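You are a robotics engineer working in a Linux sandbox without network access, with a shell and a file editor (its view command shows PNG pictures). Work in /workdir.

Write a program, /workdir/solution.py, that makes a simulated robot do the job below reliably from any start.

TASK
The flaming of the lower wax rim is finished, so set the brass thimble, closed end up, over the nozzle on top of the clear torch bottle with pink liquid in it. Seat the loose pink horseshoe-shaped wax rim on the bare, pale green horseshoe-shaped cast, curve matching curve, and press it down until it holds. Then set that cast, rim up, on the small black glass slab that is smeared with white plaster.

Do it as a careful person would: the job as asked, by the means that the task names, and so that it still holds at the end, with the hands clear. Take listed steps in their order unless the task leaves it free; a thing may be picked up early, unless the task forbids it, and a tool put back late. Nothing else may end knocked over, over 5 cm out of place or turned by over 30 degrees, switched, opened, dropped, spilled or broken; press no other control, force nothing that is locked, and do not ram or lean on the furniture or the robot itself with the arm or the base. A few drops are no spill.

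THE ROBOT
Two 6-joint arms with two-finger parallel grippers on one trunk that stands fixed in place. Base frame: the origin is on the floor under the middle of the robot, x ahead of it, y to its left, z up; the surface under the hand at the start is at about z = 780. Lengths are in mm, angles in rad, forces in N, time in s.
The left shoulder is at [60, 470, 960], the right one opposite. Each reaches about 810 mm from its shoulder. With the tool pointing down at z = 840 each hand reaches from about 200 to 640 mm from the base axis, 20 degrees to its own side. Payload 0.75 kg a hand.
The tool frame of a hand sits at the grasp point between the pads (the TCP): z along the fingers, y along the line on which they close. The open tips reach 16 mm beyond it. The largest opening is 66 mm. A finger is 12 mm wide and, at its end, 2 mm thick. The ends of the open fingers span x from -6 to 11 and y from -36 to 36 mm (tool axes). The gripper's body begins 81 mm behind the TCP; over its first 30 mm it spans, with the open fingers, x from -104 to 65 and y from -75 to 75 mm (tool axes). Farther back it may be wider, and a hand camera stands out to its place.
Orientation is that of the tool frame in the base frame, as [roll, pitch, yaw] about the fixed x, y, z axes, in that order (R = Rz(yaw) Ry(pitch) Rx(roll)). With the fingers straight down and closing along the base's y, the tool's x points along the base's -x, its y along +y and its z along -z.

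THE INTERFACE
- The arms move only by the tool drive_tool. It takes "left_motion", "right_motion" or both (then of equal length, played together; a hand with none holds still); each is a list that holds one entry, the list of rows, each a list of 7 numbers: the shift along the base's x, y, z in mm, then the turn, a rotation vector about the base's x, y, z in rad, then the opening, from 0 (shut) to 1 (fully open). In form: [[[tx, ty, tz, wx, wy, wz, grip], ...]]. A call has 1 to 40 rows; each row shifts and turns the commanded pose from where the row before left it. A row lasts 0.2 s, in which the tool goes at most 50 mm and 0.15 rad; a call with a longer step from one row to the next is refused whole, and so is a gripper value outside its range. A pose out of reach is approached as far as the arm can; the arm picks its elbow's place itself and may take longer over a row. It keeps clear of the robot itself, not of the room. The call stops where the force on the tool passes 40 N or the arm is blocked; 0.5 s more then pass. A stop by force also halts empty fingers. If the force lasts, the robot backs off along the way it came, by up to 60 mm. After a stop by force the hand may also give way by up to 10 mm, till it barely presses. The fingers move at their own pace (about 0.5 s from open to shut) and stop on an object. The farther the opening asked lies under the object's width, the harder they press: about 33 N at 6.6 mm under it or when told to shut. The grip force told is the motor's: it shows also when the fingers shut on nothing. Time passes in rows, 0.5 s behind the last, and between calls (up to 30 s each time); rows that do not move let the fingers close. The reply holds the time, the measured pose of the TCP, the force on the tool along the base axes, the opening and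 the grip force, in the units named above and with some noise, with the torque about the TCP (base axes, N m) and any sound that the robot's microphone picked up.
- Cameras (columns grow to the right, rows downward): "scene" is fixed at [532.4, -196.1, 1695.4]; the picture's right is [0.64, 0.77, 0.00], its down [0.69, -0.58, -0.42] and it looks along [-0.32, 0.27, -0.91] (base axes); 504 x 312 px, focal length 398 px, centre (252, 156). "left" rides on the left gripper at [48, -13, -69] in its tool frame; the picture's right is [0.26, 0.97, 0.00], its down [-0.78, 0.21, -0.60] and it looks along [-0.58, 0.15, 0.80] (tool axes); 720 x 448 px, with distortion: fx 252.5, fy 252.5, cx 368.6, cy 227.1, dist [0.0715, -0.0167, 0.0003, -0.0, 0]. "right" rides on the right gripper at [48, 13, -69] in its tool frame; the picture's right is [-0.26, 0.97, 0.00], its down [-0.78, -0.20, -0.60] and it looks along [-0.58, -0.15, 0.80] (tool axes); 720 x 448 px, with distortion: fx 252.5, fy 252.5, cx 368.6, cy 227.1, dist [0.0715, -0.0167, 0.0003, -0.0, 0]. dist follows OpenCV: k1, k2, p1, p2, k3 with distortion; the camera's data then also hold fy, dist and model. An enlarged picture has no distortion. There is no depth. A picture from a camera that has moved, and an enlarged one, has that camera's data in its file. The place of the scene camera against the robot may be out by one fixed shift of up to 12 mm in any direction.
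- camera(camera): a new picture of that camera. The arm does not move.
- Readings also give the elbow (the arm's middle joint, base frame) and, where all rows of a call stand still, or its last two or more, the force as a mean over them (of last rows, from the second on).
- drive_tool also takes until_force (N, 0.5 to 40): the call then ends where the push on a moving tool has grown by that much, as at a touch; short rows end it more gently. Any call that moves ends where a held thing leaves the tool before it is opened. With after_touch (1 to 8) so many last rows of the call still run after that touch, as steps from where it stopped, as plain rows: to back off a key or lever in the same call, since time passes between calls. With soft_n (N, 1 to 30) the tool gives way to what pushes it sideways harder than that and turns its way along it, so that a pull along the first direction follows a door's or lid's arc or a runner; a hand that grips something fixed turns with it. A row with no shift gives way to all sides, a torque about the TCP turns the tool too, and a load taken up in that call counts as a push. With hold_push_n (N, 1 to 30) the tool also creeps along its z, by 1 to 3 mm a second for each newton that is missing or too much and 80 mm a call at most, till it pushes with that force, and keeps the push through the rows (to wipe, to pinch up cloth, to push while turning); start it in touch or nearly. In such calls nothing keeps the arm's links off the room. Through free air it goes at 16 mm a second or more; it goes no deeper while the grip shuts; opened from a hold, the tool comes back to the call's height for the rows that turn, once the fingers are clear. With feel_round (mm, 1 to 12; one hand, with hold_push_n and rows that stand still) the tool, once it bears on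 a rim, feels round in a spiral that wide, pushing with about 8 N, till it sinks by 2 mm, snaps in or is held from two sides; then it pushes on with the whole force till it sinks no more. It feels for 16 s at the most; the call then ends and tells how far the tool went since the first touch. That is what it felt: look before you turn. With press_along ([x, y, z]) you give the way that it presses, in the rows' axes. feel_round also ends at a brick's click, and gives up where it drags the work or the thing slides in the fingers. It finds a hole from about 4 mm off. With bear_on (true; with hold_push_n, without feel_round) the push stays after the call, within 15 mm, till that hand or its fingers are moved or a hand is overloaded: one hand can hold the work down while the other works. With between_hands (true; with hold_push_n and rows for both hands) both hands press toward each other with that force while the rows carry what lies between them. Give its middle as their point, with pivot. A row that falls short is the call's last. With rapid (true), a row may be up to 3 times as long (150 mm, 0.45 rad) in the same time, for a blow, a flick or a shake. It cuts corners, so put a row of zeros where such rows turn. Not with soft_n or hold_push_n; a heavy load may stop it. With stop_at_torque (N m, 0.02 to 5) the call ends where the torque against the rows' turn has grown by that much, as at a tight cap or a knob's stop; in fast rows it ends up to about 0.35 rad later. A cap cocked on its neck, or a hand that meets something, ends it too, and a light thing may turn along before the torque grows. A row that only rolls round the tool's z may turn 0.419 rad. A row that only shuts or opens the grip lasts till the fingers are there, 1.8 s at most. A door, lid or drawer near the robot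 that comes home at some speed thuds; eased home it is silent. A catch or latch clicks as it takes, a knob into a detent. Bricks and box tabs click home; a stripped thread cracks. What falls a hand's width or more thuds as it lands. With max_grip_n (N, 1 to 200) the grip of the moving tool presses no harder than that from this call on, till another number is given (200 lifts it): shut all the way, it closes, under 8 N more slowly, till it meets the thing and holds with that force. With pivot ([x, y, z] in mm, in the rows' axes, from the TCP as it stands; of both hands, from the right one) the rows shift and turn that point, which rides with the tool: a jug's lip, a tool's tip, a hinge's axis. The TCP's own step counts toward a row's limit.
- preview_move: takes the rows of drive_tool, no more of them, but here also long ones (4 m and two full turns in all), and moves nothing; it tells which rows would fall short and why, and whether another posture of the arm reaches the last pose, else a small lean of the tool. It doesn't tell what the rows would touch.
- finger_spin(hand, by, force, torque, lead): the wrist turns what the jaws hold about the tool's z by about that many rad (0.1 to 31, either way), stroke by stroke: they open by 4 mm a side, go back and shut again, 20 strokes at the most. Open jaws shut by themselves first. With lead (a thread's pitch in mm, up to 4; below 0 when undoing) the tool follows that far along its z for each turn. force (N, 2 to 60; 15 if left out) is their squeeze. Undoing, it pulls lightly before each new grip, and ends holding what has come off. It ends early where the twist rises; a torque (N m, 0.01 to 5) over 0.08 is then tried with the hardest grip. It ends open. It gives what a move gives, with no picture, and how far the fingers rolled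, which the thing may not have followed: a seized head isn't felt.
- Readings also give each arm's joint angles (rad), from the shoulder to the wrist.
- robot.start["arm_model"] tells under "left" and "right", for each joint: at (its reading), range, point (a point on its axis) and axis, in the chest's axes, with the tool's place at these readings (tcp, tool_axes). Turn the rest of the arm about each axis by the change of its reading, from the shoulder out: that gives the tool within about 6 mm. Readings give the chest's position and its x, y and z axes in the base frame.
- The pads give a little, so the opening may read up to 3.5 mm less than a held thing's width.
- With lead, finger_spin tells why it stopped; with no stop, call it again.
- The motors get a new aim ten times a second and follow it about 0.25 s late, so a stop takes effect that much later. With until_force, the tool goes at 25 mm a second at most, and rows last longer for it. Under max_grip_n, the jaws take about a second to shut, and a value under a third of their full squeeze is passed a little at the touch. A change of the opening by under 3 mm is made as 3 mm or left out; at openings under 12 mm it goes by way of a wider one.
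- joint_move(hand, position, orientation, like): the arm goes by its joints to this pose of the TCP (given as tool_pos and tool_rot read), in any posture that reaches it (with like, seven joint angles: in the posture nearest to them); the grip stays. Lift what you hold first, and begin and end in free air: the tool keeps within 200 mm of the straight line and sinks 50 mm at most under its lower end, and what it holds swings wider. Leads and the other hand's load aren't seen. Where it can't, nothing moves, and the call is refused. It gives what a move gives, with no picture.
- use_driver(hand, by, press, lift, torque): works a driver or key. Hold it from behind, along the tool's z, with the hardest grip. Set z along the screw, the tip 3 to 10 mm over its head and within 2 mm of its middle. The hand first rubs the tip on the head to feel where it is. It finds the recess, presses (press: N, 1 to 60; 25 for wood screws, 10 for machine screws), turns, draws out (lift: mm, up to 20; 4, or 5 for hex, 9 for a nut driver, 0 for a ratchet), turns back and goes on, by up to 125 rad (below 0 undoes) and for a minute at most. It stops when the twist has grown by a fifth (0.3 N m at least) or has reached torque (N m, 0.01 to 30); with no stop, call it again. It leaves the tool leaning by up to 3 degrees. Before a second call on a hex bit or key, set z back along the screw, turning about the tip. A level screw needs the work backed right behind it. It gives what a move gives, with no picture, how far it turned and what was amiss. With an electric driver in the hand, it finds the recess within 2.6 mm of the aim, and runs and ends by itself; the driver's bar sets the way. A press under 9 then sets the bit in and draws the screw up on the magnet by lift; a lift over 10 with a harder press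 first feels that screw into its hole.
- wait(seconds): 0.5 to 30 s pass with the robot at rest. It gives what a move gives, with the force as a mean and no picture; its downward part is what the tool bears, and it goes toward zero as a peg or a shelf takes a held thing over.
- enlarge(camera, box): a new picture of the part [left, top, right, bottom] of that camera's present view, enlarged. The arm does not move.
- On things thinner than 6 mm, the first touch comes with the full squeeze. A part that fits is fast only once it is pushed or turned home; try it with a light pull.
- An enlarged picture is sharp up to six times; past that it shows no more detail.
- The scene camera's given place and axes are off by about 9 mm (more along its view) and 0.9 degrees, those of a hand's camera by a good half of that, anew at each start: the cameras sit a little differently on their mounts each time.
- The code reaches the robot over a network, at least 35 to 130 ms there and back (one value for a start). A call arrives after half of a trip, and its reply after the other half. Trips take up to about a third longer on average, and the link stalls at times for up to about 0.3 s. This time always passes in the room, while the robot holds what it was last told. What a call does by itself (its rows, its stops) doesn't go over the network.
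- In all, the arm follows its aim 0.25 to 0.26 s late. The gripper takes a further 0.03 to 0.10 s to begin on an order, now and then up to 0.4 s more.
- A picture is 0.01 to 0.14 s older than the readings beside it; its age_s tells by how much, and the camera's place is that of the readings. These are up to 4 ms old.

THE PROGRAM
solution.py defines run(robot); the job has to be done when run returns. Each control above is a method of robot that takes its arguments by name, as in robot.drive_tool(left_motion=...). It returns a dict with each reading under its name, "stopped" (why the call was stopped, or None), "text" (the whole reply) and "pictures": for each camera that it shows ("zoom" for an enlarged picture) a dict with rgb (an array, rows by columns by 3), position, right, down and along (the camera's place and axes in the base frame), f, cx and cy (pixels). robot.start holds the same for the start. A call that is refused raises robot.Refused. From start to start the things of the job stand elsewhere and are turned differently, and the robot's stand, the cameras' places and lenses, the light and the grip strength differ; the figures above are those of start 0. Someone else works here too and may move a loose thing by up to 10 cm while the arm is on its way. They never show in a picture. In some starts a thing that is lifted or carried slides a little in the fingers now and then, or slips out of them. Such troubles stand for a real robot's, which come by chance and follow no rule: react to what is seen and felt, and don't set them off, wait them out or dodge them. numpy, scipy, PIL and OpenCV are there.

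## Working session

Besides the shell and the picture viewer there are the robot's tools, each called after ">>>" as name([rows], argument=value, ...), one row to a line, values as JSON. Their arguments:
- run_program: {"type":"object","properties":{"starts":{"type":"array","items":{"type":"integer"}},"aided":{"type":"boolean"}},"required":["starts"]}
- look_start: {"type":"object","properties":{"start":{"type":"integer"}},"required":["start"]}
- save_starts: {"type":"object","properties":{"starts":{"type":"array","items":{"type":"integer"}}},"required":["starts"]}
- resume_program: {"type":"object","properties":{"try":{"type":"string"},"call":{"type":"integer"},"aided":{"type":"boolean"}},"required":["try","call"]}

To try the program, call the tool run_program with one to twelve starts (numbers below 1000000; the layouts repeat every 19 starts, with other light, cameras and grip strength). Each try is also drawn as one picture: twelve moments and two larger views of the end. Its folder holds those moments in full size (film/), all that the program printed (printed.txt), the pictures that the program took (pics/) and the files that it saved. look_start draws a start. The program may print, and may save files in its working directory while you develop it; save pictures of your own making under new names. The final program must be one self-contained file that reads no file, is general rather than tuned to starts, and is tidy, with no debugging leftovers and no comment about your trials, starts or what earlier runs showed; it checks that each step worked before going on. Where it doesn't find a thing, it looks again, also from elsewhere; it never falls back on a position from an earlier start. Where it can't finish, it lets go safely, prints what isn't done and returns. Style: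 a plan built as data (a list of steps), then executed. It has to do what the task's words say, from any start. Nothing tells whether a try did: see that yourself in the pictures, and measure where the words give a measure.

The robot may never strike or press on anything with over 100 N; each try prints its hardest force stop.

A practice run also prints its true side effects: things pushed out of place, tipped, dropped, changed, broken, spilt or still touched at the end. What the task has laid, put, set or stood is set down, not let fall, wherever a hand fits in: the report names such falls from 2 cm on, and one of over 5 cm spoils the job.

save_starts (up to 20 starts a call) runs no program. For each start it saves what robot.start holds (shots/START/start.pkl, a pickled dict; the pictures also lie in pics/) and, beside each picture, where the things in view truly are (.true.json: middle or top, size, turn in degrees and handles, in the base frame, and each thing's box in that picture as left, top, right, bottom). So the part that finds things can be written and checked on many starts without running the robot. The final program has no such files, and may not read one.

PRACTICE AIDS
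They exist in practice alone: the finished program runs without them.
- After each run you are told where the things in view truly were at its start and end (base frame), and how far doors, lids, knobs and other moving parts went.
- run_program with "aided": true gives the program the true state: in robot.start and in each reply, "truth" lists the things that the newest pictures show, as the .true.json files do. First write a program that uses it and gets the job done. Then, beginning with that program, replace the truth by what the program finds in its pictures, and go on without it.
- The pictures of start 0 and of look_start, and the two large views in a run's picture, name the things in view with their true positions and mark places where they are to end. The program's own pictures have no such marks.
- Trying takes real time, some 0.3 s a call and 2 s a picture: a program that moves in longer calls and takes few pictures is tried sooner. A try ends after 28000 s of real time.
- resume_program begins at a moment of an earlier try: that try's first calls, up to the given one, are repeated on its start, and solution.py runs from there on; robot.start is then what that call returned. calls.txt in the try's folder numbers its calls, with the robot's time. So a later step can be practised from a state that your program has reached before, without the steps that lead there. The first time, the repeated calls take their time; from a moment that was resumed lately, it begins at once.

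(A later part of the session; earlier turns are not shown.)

```bash
cd /workdir && ls && ls src dev && wc -l src/* && cat dev/mk.sh && cat dev/final.py
```

```text
__pycache__
dev
pics
runs
shots
solution.py
src
start0
dev:
_t.py
a1.py
a2.py
a3.py
a4.py
a6.py
a7.py
a8.py
a9.py
again.py
again2.py
aslant.py
ba.py
bend.py
beside.py
bundle.pkl
bundle.py
carry.py
carve.py
collect.py
drop.py
e3.py
e4.py
e5.py
e6.py
e7.py
e8.py
errfit.py
exp2_head.py
exp_head.py
faces.py
faces2.py
fault.py
final.py
final_045.py
fing.png
fit2.py
fit_cast.png
fit_rim.png
fitfinger.py
fitshape.py
flip.py
from.sh
grip.py
holds.py
hook.py
kin.py
lay.py
lib.py
m.png
m2.png
mk.sh
mont.py
plate.py
probe.py
pt.py
rel.py
replay.py
seqs.pkl
shapes.pkl
sheet.py
sheet0.png
sheet1.png
show.sh
slab.npy
slips.py
sol_050.py
squirt.py
squirt2.py
squirt3.py
src_v1
src_v10
src_v11
src_v2
src_v3
src_v4
src_v5
src_v6
src_v7
src_v8
src_v9
stat_rel.py
stat_side.py
stiff.py
stiff2.py
stiff3.py
stiff4.py
stiff5.py
stiff6.py
stuck.py
sub.py
sum.py
t0.py
t_12.py
t_beside.py
t_bulge.py
t_det.py
t_ends.py
t_fing.py
t_fing2.py
t_fing3.py
t_fing4.py
t_fing5.py
t_fing6.py
t_fing7.py
t_flip.py
t_gap.py
t_kin.py
t_lay.py
t_look.py
t_mc.py
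t_near.py
t_order.py
t_pass.py
t_plane.py
t_r12.py
t_reach.py
t_route.py
t_top.py
t_wall.py
tile.py
tips.py
truth.py
v1.py
v2.py
v3.py
v4.py
walls.py
widths.py

src:
a_head.py
b_arm.py
d_vision.py
e_models.py
f_survey.py
g_hand.py
h_bench.py
i_room.py
j_worker.py
k_plan.py
  109 src/a_head.py
   63 src/b_arm.py
  106 src/d_vision.py
  245 src/e_models.py
  111 src/f_survey.py
  199 src/g_hand.py
  241 src/h_bench.py
  103 src/i_room.py
  453 src/j_worker.py
  108 src/k_plan.py
 1738 total
cd /workdir; cat src/[a-y]*.py $1 dev/hook.py > solution.py; python3 -m py_compile solution.py
import glob,re,ast,collections
s=''.join(open(f).read() for f in sorted(glob.glob('/workdir/src/[a-y]*.py')))
s=''.join(l for l in s.splitlines(True) if not re.match(r' *LOG\(',l))
assert 'LOG' not in s
open('/workdir/solution.py','w').write(s)
t=ast.parse(s); used=collections.Counter()
for n in ast.walk(t):
    if isinstance(n,ast.Name) and isinstance(n.ctx,ast.Load): used[n.id]+=1
    if isinstance(n,ast.Attribute) and isinstance(n.ctx,ast.Load): used[n.attr]+=1
for n in ast.walk(t):
    if isinstance(n,(ast.FunctionDef,ast.ClassDef)) and not used[n.name] and not n.name.startswith('__'): print('unused def',n.name)
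    if isinstance(n,ast.Name) and isinstance(n.ctx,ast.Store) and not used[n.id] and n.id!='_': print('unused name',n.id,n.lineno)
    if isinstance(n,ast.Attribute) and isinstance(n.ctx,ast.Store) and not used[n.attr]: print('unused attr',n.attr,n.lineno)
    if isinstance(n,ast.FunctionDef):
        ld={m.id for m in ast.walk(n) if isinstance(m,ast.Name) and isinstance(m.ctx,ast.Load)}
        for v in {m.id for m in ast.walk(n) if isinstance(m,ast.Name) and isinstance(m.ctx,ast.Store)}|{a.arg for a in n.args.args}:
            if v not in ld and v not in('_','self'): print('unused local',v,'in',n.name)
print(len(s.splitlines()),'lines, longest',max(map(len,s.splitlines())))
```

```bash
cd /workdir && cat src/a_head.py src/b_arm.py
```

```text
"""Caps the torch with the thimble, presses the wax rim onto the cast and sets the cast on the glass slab.

plan() lists the steps as data and a Worker carries them out. Each thing is found by fitting the outline of its
model to the pictures. All fits go into one survey, which also works out how far the cameras and the joints are
from their readings, so that a hand is steered by what its camera shows. Each step is checked before the next;
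after a slip or a failed check, the things are sought again and what is left of the step is done anew.

Lengths are in mm, angles in rad and forces in N. Poses are 4 x 4 matrices, in the base frame unless said otherwise.
"""

import itertools
import math
import re
from collections import namedtuple

import cv2
import numpy as np
from scipy.linalg import block_diag
from scipy.spatial.distance import cdist
from scipy.spatial.transform import Rotation

UP = np.array([0.0, 0.0, 1.0])
TABLE = 780.0
FULL_OPENING = 66.0
DOWNWARD = np.diag([-1.0, 1.0, -1.0, 1.0])


# ------------------------------------------------------------------ geometry

def turn(vector):
    """Rotation matrix of a rotation vector."""
    return cv2.Rodrigues(np.asarray(vector, float))[0]


def turn_vector(matrix):
    return Rotation.from_matrix(matrix).as_rotvec()


def frame(position=(0, 0, 0), rotation=np.eye(3)):
    pose = np.eye(4)
    pose[:3, :3], pose[:3, 3] = rotation, position
    return pose


def upright(x, y, z, yaw=0.0):
    return frame((x, y, z), turn(UP * yaw))


def small(vector):
    """Pose of a shift and a rotation vector."""
    return frame(vector[:3], turn(vector[3:]))


def difference(pose):
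    """Shift and rotation vector of a pose."""
    return np.r_[pose[:3, 3], turn_vector(pose[:3, :3])]


def inverse(pose):
    return frame(-pose[:3, :3].T @ pose[:3, 3], pose[:3, :3].T)


def apply(pose, points):
    return np.asarray(points, float) @ pose[:3, :3].T + pose[:3, 3]


def twists(pose):
    """How small shifts and turns along a pose's own axes move everything that rides on it."""
    rotation = pose[:3, :3]
    return np.block([[rotation, np.cross(pose[:3, 3], rotation.T).T], [np.zeros((3, 3)), rotation]])


def raised(pose, height):
    return frame(UP * height) @ pose


def backed(pose, length):
    return pose @ frame(UP * -length)


def standing(pose):
    """The pose brought upright onto the bench."""
    return upright(*pose[:2, 3], TABLE, yaw_of(pose))


def yaw_of(pose):
    return math.atan2(pose[1, 0] - pose[0, 1], pose[0, 0] + pose[1, 1])


def tilt_of(pose):
    return math.acos(np.clip(pose[2, 2], -1, 1))


def wrapped(angle):
    return (angle + math.pi) % (2 * math.pi) - math.pi


def unit(vector):
    return vector / np.linalg.norm(vector, axis=-1, keepdims=True)


def angle_about(axis, a, b):
    """The turn about the axis that takes a toward b."""
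    return math.atan2(np.linalg.det([axis, a, b]), a @ b - (a @ axis) * (b @ axis))


def pointing(heading, lean=0.0):
    """Tool rotation whose camera faces the heading, the fingers leaning that way from straight down."""
    return turn(UP * heading) @ turn([0, -lean, 0]) @ DOWNWARD[:3, :3]


# ------------------------------------------------------------------ the arms

class Kinematics:
    """One arm's six joints, the last three of which meet in the wrist."""

    JOINTS = [0, 1, 3, 4, 5, 6]

    def __init__(self, model, chest):
        self.rest = np.array(model["at"])[self.JOINTS]
        self.limits = np.array(model["range"])[self.JOINTS]
        self.points = np.array(model["point"])[self.JOINTS] + chest
        self.axes = unit(np.array(model["axis"])[self.JOINTS])
        rotation = Rotation.from_matrix(np.array(model["tool_axes"]).T).as_matrix()
        self.tool = frame(np.array(model["tcp"]) + chest, rotation)
        self.shoulder, self.elbow, self.wrist = self.points[[1, 2, 4]]
        self.links = np.linalg.norm([self.elbow - self.shoulder, self.wrist - self.elbow], axis=1)

    def chain(self, joints):
        """How each link has moved from its place in the model."""
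        moved = [np.eye(4)]
        for axis, point, angle in zip(self.axes, self.points, joints - self.rest):
            rotation = turn(axis * angle)
            moved.append(moved[-1] @ frame(point - rotation @ point, rotation))
        return moved[1:]

    def forward(self, joints):
        return self.chain(joints)[-1] @ self.tool

    def reach(self, joints):
        """How far out from the first joint's axis and how high the tool is."""
        place = self.forward(joints)[:3, 3] - self.points[0]
        return np.array([np.linalg.norm(place[:2]), place[2]])

    def twists(self, joints):
        """How each joint moves everything that rides on the tool."""
        chain = self.chain(joints)
        axes = np.array([link[:3, :3] @ axis for link, axis in zip(chain, self.axes)])
        points = np.array([apply(link, point) for link, point in zip(chain, self.points)])
        return np.vstack([np.cross(points, axes).T, axes.T])

    def solve(self, pose):
        """Joint angles for a tool pose with the elbow up; None beyond the arm's length."""
        motion = pose @ inverse(self.tool)
        reach, first = apply(motion, self.wrist) - self.shoulder, self.wrist - self.shoulder
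        upper, fore = self.links
        bend = [(v @ v - upper ** 2 - fore ** 2) / (2 * upper * fore) for v in (reach, first)]
        if abs(bend[0]) >= 1:
            return None
        a = self.axes
        q = np.zeros(6)
        q[0] = angle_about(a[0], first, reach)
        q[2] = math.acos(bend[0]) - math.acos(bend[1])
        bent = self.elbow - self.shoulder + turn(a[2] * q[2]) @ (self.wrist - self.elbow)
        q[1] = angle_about(a[1], bent, turn(-a[0] * q[0]) @ reach)
        rest = (turn(a[0] * q[0]) @ turn(a[1] * q[1]) @ turn(a[2] * q[2])).T @ motion[:3, :3]
        along = rest @ a[5]
        offset = angle_about(a[4], a[3], a[5])
        q[4] = math.copysign(math.acos(np.clip(a[3] @ along, -1, 1)), offset) - offset
        q[3] = angle_about(a[3], turn(a[4] * q[4]) @ a[5], along)
        q[5] = angle_about(a[5], a[4], (turn(a[3] * q[3]) @ turn(a[4] * q[4])).T @ rest @ a[4])
        return wrapped(q + self.rest)
```

```bash
cd /workdir && cat src/d_vision.py src/e_models.py src/f_survey.py
```

```text
# ------------------------------------------------------------------ pictures and outlines

def told_place(data):
    """The pose of a picture's camera as the robot tells it."""
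    axes = Rotation.from_matrix(np.column_stack([data["right"], data["down"], data["along"]]))
    return frame(data["position"], axes.as_matrix())


def sample(image, pixels, border=cv2.BORDER_REPLICATE):
    pixels = pixels.astype(np.float32)
    return cv2.remap(image, pixels[..., 0], pixels[..., 1], cv2.INTER_LINEAR, borderMode=border)


class Picture:
    """A picture, its colours held as logarithms of their ratio to the bench's grey."""

    def __init__(self, data, grey=np.ones(3)):
        rgb = cv2.GaussianBlur(data["rgb"].astype(np.float32), (0, 0), 0.8)
        self.colours = np.moveaxis(np.log((rgb + 8) / grey).astype(np.float32), 2, 0)
        self.size = np.array(rgb.shape[1::-1])
        self.focal = np.array([data["f"], data.get("fy", data["f"])])
        self.centre = np.array([data["cx"], data["cy"]]) - 0.5
        self.bulge = np.array(data.get("dist", (0, 0)))[:2]

    def project(self, points):
        """Pixels of points given in the camera's frame."""
        slopes = points[..., :2] / np.maximum(points[..., 2:], 5.0)
        square = np.minimum((slopes ** 2).sum(-1, keepdims=True), 3.5)
        return slopes * (1 + self.bulge[0] * square + self.bulge[1] * square ** 2) * self.focal + self.centre

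    def blank(self):
        return np.zeros(self.size[::-1], np.uint8)

    def shows(self, pixels, hidden):
        """Which of these pixels lie inside the picture and outside a mask."""
        return sample(1 - hidden, pixels[None], cv2.BORDER_CONSTANT)[0] > 0


class Chart:
    """A square grid on the xy plane of a pose, on which a camera's view can be laid out."""

    def __init__(self, plane, reach, step):
        self.plane, self.step, self.half = plane, step, int(reach / step)

    def blank(self):
        return np.zeros((2 * self.half + 1,) * 2, np.uint8)

    def points(self):
        line = np.arange(-self.half, self.half + 1) * self.step
        return apply(self.plane, np.stack(np.meshgrid(line, line, [0.0]), -1)[:, :, 0])

    def project(self, points):
        """Grid places of points given in the camera's frame."""
        into = inverse(self.plane)
        eye, rays = into[:3, 3], points @ into[:3, :3].T
        return (eye[:2] - rays[:, :2] * eye[2] / np.minimum(rays[:, 2:], -0.25 * abs(eye[2]))) / self.step + self.half


class Solid:
    """A body of convex pieces: the stretches between neighbouring rings of some tubes."""

    def __init__(self, *tubes):
        self.tubes, self.points = tubes, np.vstack([tube.reshape(-1, 3) for tube in tubes])
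        self.pieces, first = [], 0
        for count, around, _ in (tube.shape for tube in tubes):
            self.pieces += [first + np.arange(k * around, (k + 2) * around) for k in range(count - 1)]
            first += count * around

    def cover(self, picture, pose, mask):
        """Marks what it covers in a mask and gives each piece's hull; the pose is in the camera's frame."""
        pixels = np.clip(picture.project(apply(pose, self.points)), -9000, 9000).astype(np.float32)
        hulls = [piece[cv2.convexHull(pixels[piece], returnPoints=False)[:, 0]] for piece in self.pieces]
        for hull in hulls:
            cv2.fillConvexPoly(mask, np.round(pixels[hull] * 8).astype(np.int32), 1, shift=3)
        return hulls

    def outline(self, picture, pose, hidden):
        """Points on its visible outline, their outward normals in the picture and the length each stands for.

        What it covers is added to the mask of hidden pixels.
        """
        edges = np.vstack([np.column_stack([hull, np.roll(hull, -1)]) for hull in self.cover(picture, pose, hidden)])
        ends = picture.project(apply(pose, self.points))[edges]
        way = ends[:, 1] - ends[:, 0]
        lengths = np.linalg.norm(way, axis=1) * max(pose[2, 3], 20.0) / picture.focal[0]
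        counts = np.clip(np.ceil(lengths / 1.5), 1, 60).astype(int)
        edge = np.repeat(np.arange(len(edges)), counts)
        share = ((np.arange(len(edge)) - (counts.cumsum() - counts)[edge] + 0.5) / counts[edge])[:, None]
        points = self.points[edges[edge, 0]] * (1 - share) + self.points[edges[edge, 1]] * share
        normals = unit(way[edge, ::-1] * [1, -1] + 1e-9)
        pixels = picture.project(apply(pose, points))
        seen = picture.shows(pixels + 2.5 * normals, hidden) & ((pixels > 3) & (pixels < picture.size - 4)).all(1)
        return points[seen], normals[seen], (lengths / counts)[edge][seen]


def find_edges(tone, pixels, normals, reach):
    """How far along each normal the tone falls most steeply, and by how much it falls there."""
    steps = np.arange(-reach - 3, reach + 4)
    profile = sample(tone, pixels[:, None] + normals[:, None] * steps[:, None])
    fall = profile[:, :-4] + profile[:, 1:-3] - profile[:, 3:-1] - profile[:, 4:]
    best = 1 + (fall * (1 - 0.4 * (steps[2:-2] / reach) ** 2))[:, 1:-1].argmax(1)
    before, peak, after = (fall[np.arange(len(fall)), best + k] for k in (-1, 0, 1))
    bend = np.minimum(before - 2 * peak + after, -1e-9)
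    return steps[2:-2][best] + np.clip(0.5 * (before - after) / bend, -1, 1), peak / 2


# ------------------------------------------------------------------ what the things look like

def lathe(profile, sides=32):
    """Rings of a turned shape from its (radius, height) pairs."""
    angles = np.linspace(0, 2 * math.pi, sides, endpoint=False)
    return np.array([np.column_stack([r * np.cos(angles), r * np.sin(angles), np.full(sides, z)]) for r, z in profile])


def horseshoe(curve, stations, section, widths=1.0, heights=1.0):
    """Rings of a section (outward, up) swept along an arch that opens toward y."""
    s, section = np.asarray(stations), np.asarray(section, float)
    x1, x3, y0, y2, y4 = curve
    middle = np.column_stack([x1 * s + x3 * s ** 3, y0 + y2 * s ** 2 + y4 * s ** 4, 0 * s])
    outward = unit(np.column_stack([2 * y2 * s + 4 * y4 * s ** 3, -x1 - 3 * x3 * s ** 2, 0 * s]))
    out, up = (widths * section[:, 0])[..., None], (heights * section[:, 1])[..., None]
    return middle[:, None] + outward[:, None] * out + UP * up


def stroke(x0, y0, x1, y1, radius):
    """Rings of a smear on the slab."""
    return lathe([(radius, 5.0)] * 2, 8) + np.array([[(x0, y0, 0)], [(x1, y1, 0)]])


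def fingers(width):
    """The two fingers at an opening, pointing down, the camera toward -x."""
    tip = np.array([(1.7, -0.2, -16.4), (-8.6, -0.1, -16.4), (-8.0, 1.4, -16.4), (4.5, 1.6, -16.4)])
    higher = np.array([(12.0, 2.5, 14.0), (-17.0, 3.7, 14.0), (-14.4, 13.5, 14.0), (19.7, 15.2, 14.0)])
    finger = tip + np.linspace(0, 2, 7)[:, None, None] * (higher - tip) + [0, width / 2, 0]
    return Model([Part(Solid(finger, finger * [1, -1, 1]), charcoal)], None, 0.0, 0.2, None)


def brass(red, green, blue):
    return 0.9 * (red + green) - 1.8 * blue - 4.0 * np.maximum(red - green - 0.24, 0)


def cream(red, green, blue):
    return 1.5 * (red + green) - 2.6 * blue


def pink(red, green, blue):
    """Capped, so that the rim's see-through edge counts as much as its wax."""
    return np.minimum(1.9 * red - 1.5 * green, 0.9)


def mint(red, green, blue):
    return 3.0 * green - 2.2 * red


def blush(red, green, blue):
    return 3.0 * red - 1.6 * green


def white(red, green, blue):
    return 1.5 * np.minimum(red, blue)


def black(red, green, blue):
    return 0.2 - 0.5 * (red + green)


def charcoal(red, green, blue):
    """Linear in brightness, so that the shadows on a finger count for less than its outline."""
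    return 1.7 * (1 - np.exp(0.5 * (red + green)))


# A part's tone is about 1 on it and 0 on the bench. Parts are listed from the top down.
# The cue is the tone by which a thing is sought, the level the height at which it is matched, the slack how far
# its outline may be off the model, and the turn step the angle between the headings tried (none for a round thing).
Part = namedtuple("Part", "solid tone")
Model = namedtuple("Model", "parts cue level slack turn_step cup", defaults=[None])

# A cup's outline is the same either way round. This is its own frame, mouth at the origin, in the model's frame,
# and the model and the turn that hold if its ends prove to be the other way round.
Cup = namedtuple("Cup", "frame reverse turn")

THIMBLE = Model([Part(Solid(lathe([(14.45, 0), (14.45, 33.2), (13.7, 34)])), brass)], brass, 22.0, 0.3, None,
                Cup(np.eye(4), "upturned thimble", math.pi / 2))

TORCH = Model([Part(Solid(lathe([(8.2, 132), (7.9, 135.4), (4.3, 137), (4.3, 148), (3.2, 151), (2.2, 152.7)])), black),
               Part(Solid(lathe([(16.7, 116), (16.05, 130), (15, 131.8)])), cream),
               Part(Solid(lathe([(24, 0), (26.7, 4.4), (27.1, 35), (27.2, 65), (27, 89), (23.3, 104), (15, 112)])),
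                    blush)], blush, 115.0, 0.4, None)

RIM_CURVE = (31.7, -8.46, -16.54, 51.57, -9.48)
RIM_STATIONS = np.linspace(-1, 1, 21)
RIM_WAX = [(8.45, 4.2), (5.2, 18.2), (3.8, 19.9), (-4.0, 20.6), (-5.85, 18.1), (-7.75, 4.05)]
PLATE_FLANK = np.array([(7.65, 0.0), (9.85, 0.0), (7.2, 4.9), (4.35, 7.2), (2.9, 4.25)])
PLATE_ROOF = [(2.9, 4.25), (4.35, 7.2), (-4.35, 7.2), (-2.9, 4.25)]
RIM_PLATE = [horseshoe(RIM_CURVE, RIM_STATIONS, section, heights=1 + 0.31 * RIM_STATIONS[:, None] ** 2)
             for section in (PLATE_FLANK, PLATE_ROOF, PLATE_FLANK * [-1, 1])]
RIM = Model([Part(Solid(horseshoe(RIM_CURVE, 0.934 * RIM_STATIONS, RIM_WAX), *RIM_PLATE), pink)], pink, 12.0, 0.3, 12)

CAST_CURVE = (29.01, -5.16, -20.19, 34.97, 9.06)
CAST_BASE = np.array([(8.3, -0.3), (11.1, 4.5), (12.9, 9.0), (11.9, 11.2), (5.15, 14.8),
                      (-5.2, 14.7), (-11.2, 12.0), (-12.5, 9.0), (-10.9, 4.0), (-8.4, 0.0)])
CAST_RIDGE = [(6.1, 15.0), (6.5, 16.8), (1.8, 20.7), (-1.9, 21.0), (-5.0, 18.8), (-6.0, 15.0)]
CAST_OUTSIDE = [52, 94, 101, 101, 107, 97, 98, 94, 98, 94, 103, 108, 110,
                99, 97, 96, 103, 106, 100, 98, 98, 102, 98, 85, 45]
CAST_INSIDE = [54, 88, 94, 99, 96, 98, 100, 105, 109, 106, 100, 101, 100,
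               100, 100, 105, 108, 103, 103, 93, 93, 95, 100, 89, 52]
CAST_WIDTHS = np.where(CAST_BASE[:, :1] > 0, CAST_OUTSIDE, CAST_INSIDE).T / 100
CAST_HEIGHTS = np.r_[0.71, np.ones(23), 0.71][:, None]
CAST_STATIONS = np.r_[-1.1, -1.03, RIM_STATIONS, 1.03, 1.1]
CAST = Model([Part(Solid(horseshoe(CAST_CURVE, CAST_STATIONS, CAST_BASE, CAST_WIDTHS, CAST_HEIGHTS),
                         horseshoe(CAST_CURVE, 0.95 * RIM_STATIONS, CAST_RIDGE)), mint)], mint, 11.0, 0.35, 12)

SLAB_SIZE = np.array([125.0, 95.0, 5.0])
LUMP_RING = [(-23, -8), (-19, 8), (-7, 14), (12, 13), (24, 1), (10, -12), (-6, -14), (-20, -11)]
LUMP = np.array([[(34 + size * x, 25 + size * y, z) for x, y in LUMP_RING] for size, z in ((1, 5), (1, 8), (0.7, 14))])
SMEARS = [(-48, -44, -41, -46, 2.3), (-47, -4, -34, -12, 3), (-46, 1, -33, 3.5, 2.3), (-52.5, 22.5, -48, 24, 2.8),
          (-44, 26, -44, 34.5, 2.2), (-42, 30, -35.5, 30, 2.7), (-32, 16.5, -26, 10.5, 2.8), (-20.5, 42, -16, 43, 4.3),
          (-1, 13, 6, 15, 3.7), (4, -33.5, 1, -29, 2.2), (3, -11, 16, -9, 3.3), (19.5, -19, 28, 2, 4),
          (14.5, -44.5, 22, -45, 3.5), (33, -42, 38, -41, 2.8), (47, -29, 42, -21, 2.7), (42, -21, 44, -15, 2.5),
          (51, -8, 55, -7, 3.2)]
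SLAB = Model([Part(Solid(LUMP), white), Part(Solid(*[stroke(*smear) for smear in SMEARS]), white)], white, 6.0, 1.0, 5)

BENCH = Model([], None, 0.0, 0.0, None)


def moved(model, pose):
    parts = [Part(Solid(*[apply(pose, tube) for tube in part.solid.tubes]), part.tone) for part in model.parts]
    return model._replace(parts=parts)


def tumbled(model, cup, **changes):
    """The model of a cup that lies otherwise than upright."""
    return moved(model, cup.frame)._replace(cup=cup, **changes)


def joined(top, seat, bottom):
    """The model of one thing sitting fast on another, in the frame of the lower one."""
    return bottom._replace(parts=moved(top, seat).parts + bottom.parts, level=bottom.level + seat[2, 3] / 2,
                           cue=lambda *colours: np.maximum(top.cue(*colours), bottom.cue(*colours)))


def all_points(model):
    return np.vstack([part.solid.points for part in model.parts])


def bulk(model):
    """Points about 7 mm apart all over a model."""
    rings = [part.solid.points[piece].reshape(2, -1, 3) for part in model.parts for piece in part.solid.pieces]
    points = np.vstack([np.zeros((0, 3))] + [np.linspace(low, high, 6).reshape(-1, 3) for low, high in rings])
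    return points[np.unique(np.round(points / 7), axis=0, return_index=True)[1]]


# ------------------------------------------------------------------ finding a model in a picture

def likeness(picture, tone):
    return np.clip(tone(*picture.colours), -0.3, 1.2)


def patches(picture, hidden, model, plane, allowed, count):
    """The places on a plane where the model's colour stands out most, in the camera's frame."""
    chart = Chart(plane, 480.0, 3.0)
    points = chart.points()
    pixels = picture.project(points)
    seen = sample(1 - hidden, pixels, cv2.BORDER_CONSTANT).astype(np.float32) * (points[..., 2] > 20)
    colour = sample(likeness(picture, model.cue), pixels)
    near, far = (cv2.GaussianBlur(colour * seen, (0, 0), size) / (cv2.GaussianBlur(seen, (0, 0), size) + 0.1)
                 for size in (4.0, 14.0))
    strength = (near - far) * allowed(points)
    peaks = (strength == cv2.dilate(strength, np.ones((17, 17), np.uint8))) & (strength > 0.08)
    return points[peaks][np.argsort(-strength[peaks])[:count]]


def match(picture, hidden, model, trials, plane, reach):
    """Slides trial poses along a plane; gives the best contrast between inside and surround, and its pose."""
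    plane = plane if inverse(plane)[2, 3] > 0 else plane @ DOWNWARD
    points = np.vstack([apply(trial, all_points(model)) for trial in trials])
    radius = min(np.abs(Chart(plane, 0, 1.0).project(points)).max(), 90.0)
    step = radius / 40
    near = Chart(plane, radius + 8, step)
    wide = Chart(plane, near.half * step + reach, step)
    pixels = picture.project(wide.points())
    seen = sample(1 - hidden, pixels, cv2.BORDER_CONSTANT).astype(np.float32)
    colours = [sample(likeness(picture, part.tone), pixels) * seen for part in model.parts]

    def mean(colour, region):
        region = (region / max(region.sum(), 1)).astype(np.float32)
        share = cv2.matchTemplate(seen, region, cv2.TM_CCORR)
        return cv2.matchTemplate(colour, region, cv2.TM_CCORR) / np.maximum(share, 0.02), np.clip(share / 0.5, 0, 1)

    best = (-1.0, trials[0])
    for trial in trials:
        covered, contrast = near.blank(), 0.0
        for part, colour in zip(model.parts, colours):
            above = covered.copy()
            part.solid.cover(near, trial, covered)
            inside = covered - above
            surround = cv2.dilate(inside, np.ones((9, 9), np.uint8)) * (1 - covered)
            (own, share), (other, around) = mean(colour, inside), mean(colour, surround)
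            contrast = contrast + (own - other) * np.minimum(share, around) / len(model.parts)
        _, score, _, place = cv2.minMaxLoc(contrast)
        if score > best[0]:
            shift = np.r_[np.array(place) - (wide.half - near.half), 0] * step
            best = (score, frame(plane[:3, :3] @ shift) @ trial)
    return best


def wrong_way_round(picture, pose):
    """Whether the thimble's near end is even where it should show a lip round a shaded hollow, or the reverse."""
    mouth_is_near = inverse(pose)[2, 3] < 17
    rings = lathe([(radius, 0 if mouth_is_near else 34) for radius in (3, 5, 7, 9, 11, 13.2, 13.8)])
    light = sample(picture.colours[0], picture.project(apply(pose, rings)))
    unevenness = np.ptp(np.percentile(light[:5], (10, 90))) + np.median(light[5:].max(0) - light[4])
    LOG("ends", mouth_is_near, unevenness)
    return (unevenness > 0.54) != mouth_is_near


# A pose in the camera's frame, the weighted equations (root @ step = pull) that the edges give for a step
# from it, the share of the visible outline that lies on edges, and the length of that outline.
Fit = namedtuple("Fit", "pose root pull agreement length")


def trace(picture, hidden, model, pose, guess, spread, reaches=(5.0, 3.5, 2.0, 1.2, 1.2)):
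    """Draws the model's outline onto the picture's edges, held toward a guess with the given covariance."""
    tones = [part.tone(*picture.colours) for part in model.parts]
    firmness, step = np.linalg.inv(spread), np.zeros(6)
    for reach in reaches:
        pose = pose @ small(step)
        covered, rows = hidden.copy(), [np.zeros((0, 11))]
        for part, tone in zip(model.parts, tones):
            points, normals, lengths = part.solid.outline(picture, pose, covered)
            if len(points):
                seen = apply(pose, points)
                scale = seen[:, 2] / picture.focal[0]
                span = int(np.clip(max(reach, 3 * model.slack) / np.median(scale), 3, 40))
                offsets, falls = find_edges(tone, picture.project(seen), normals, span)
                push = np.column_stack([normals, -(normals * seen[:, :2]).sum(1) / seen[:, 2]]) @ pose[:3, :3]
                rows.append(np.column_stack([push, np.cross(points, push), np.ones(len(points)), offsets * scale,
                                             np.maximum(model.slack, 0.5 * scale), lengths, falls > 0.12]))
        rows = np.vstack(rows)
        slopes, (misses, slack, lengths, sharp) = rows[:, :7], rows[:, 7:].T
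        weights = sharp * lengths / 12 / slack ** 2 / (1 + (misses / np.maximum(1.3 * slack, 0.3 * reach)) ** 2)
        normal, right = slopes.T @ (slopes * weights[:, None]), slopes.T @ (weights * misses)
        # Blur makes an outline a little wider or narrower all round; that amount is solved for and dropped.
        swell = normal[:6, 6] / (normal[6, 6] + (np.mean(slack) if len(rows) else 1.0) ** -2)
        normal, right = normal[:6, :6] - np.outer(swell, normal[6, :6]), right[:6] - swell * right[6]
        step = np.linalg.solve(normal + firmness, right + firmness @ difference(inverse(pose) @ guess))
    root = np.linalg.cholesky(normal + 1e-6 * np.eye(6)).T
    agreement = (sharp * lengths * (np.abs(misses) < 2.5 * slack)).sum() / max(lengths.sum(), 1.0)
    return Fit(pose, root, np.linalg.solve(root.T, right), agreement, lengths.sum())


# ------------------------------------------------------------------ where things and hands truly are

class Unknown:
    """A pose known only roughly: a first guess, and how far off that may be along and about the given axes."""

    def __init__(self, guess, spread, axes=np.eye(4)):
        self.guess = self.pose = guess
        self.spread = twists(axes) * spread

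    def miss(self):
        return difference(inverse(self.guess) @ self.pose)

    def nudge(self, step):
        self.pose = self.pose @ small(step)

    def after(self, pose):
        pose = pose @ self.pose
        return pose, {self: twists(pose)}


class JointErrors:
    """How far an arm's joints stand from their readings."""

    spread = np.diag([0.015, 0.011, 0.016, 0.04, 0.033, 0.045])

    def __init__(self):
        self.angles = np.zeros(6)

    def miss(self):
        return self.angles

    def nudge(self, step):
        self.angles = self.angles + step


class Posture(namedtuple("Posture", "kinematics errors joints")):
    """An arm at given joint readings."""

    def after(self, _):
        joints = self.joints + self.errors.angles
        return self.kinematics.forward(joints), {self.errors: self.kinematics.twists(joints)}


def follow_chain(chain):
    """The pose at the end of a chain of postures and unknowns, and how each unknown moves it."""
    pose, effects = np.eye(4), {}
    for link in chain:
        pose, effect = link.after(pose)
        effects.update(effect)
    return pose, effects


def relation(camera, thing):
    """The pose of one chain's end as seen from another's, and how each unknown changes it."""
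    (eye, moves_eye), (pose, moves_thing) = follow_chain(camera), follow_chain(thing)
    into = twists(inverse(pose))
    effects = {unknown: into @ (moves_thing.get(unknown, 0) - moves_eye.get(unknown, 0))
               for unknown in {**moves_eye, **moves_thing}}
    return inverse(eye) @ pose, effects


class Survey:
    """Finds the unknowns that agree best with all the outlines fitted so far."""

    def __init__(self):
        self.sightings, self.slots, self.covariance = [], {}, np.zeros((0, 0))

    def indices(self, unknowns):
        return np.array([self.slots[unknown] + k for unknown in unknowns for k in range(6)], int)

    def expect(self, camera, thing):
        """The pose in which a camera should see a thing, and its covariance."""
        pose, effects = relation(camera, thing)
        known = [unknown for unknown in effects if unknown in self.slots]
        slopes, at = np.hstack([np.zeros((6, 0))] + [effects[unknown] for unknown in known]), self.indices(known)
        fresh = [effect @ unknown.spread for unknown, effect in effects.items() if unknown not in self.slots]
        spread = slopes @ self.covariance[np.ix_(at, at)] @ slopes.T + sum(part @ part.T for part in fresh)
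        return pose, spread + 1e-8 * np.eye(6)

    def surprise(self, camera, thing, fit):
        """How many standard deviations a fit lies from what was expected."""
        pose, spread = self.expect(camera, thing)
        miss = fit.pull - fit.root @ difference(inverse(fit.pose) @ pose)
        return math.sqrt(miss @ np.linalg.solve(np.eye(6) + fit.root @ spread @ fit.root.T, miss))

    def add(self, camera, thing, fit):
        self.sightings.append((camera, thing, fit))
        for unknown in relation(camera, thing)[1]:
            self.slots.setdefault(unknown, 6 * len(self.slots))
        for _ in range(4):
            if self.improve() < 0.3:
                break

    def improve(self):
        """One least-squares step, in which sightings that disagree count for less; gives its size."""
        normal = block_diag(*[np.linalg.inv(unknown.spread @ unknown.spread.T) for unknown in self.slots])
        right = -normal @ np.concatenate([unknown.miss() for unknown in self.slots])
        for number, (camera, thing, fit) in enumerate(self.sightings, 1):
            pose, effects = relation(camera, thing)
            slopes, at = fit.root @ np.hstack(list(effects.values())), self.indices(effects)
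            miss = fit.pull - fit.root @ difference(inverse(fit.pose) @ pose)
            weight = 1.0 if number == len(self.sightings) else 1 / (1 + miss @ miss / 36)
            normal[np.ix_(at, at)] += weight * slopes.T @ slopes
            right[at] += weight * slopes.T @ miss
        self.covariance = np.linalg.inv(normal)
        step = self.covariance @ right
        for unknown, slot in self.slots.items():
            unknown.nudge(step[slot:slot + 6])
        return np.abs(step.reshape(-1, 6) * [1, 1, 1, 50, 50, 50]).max()
```

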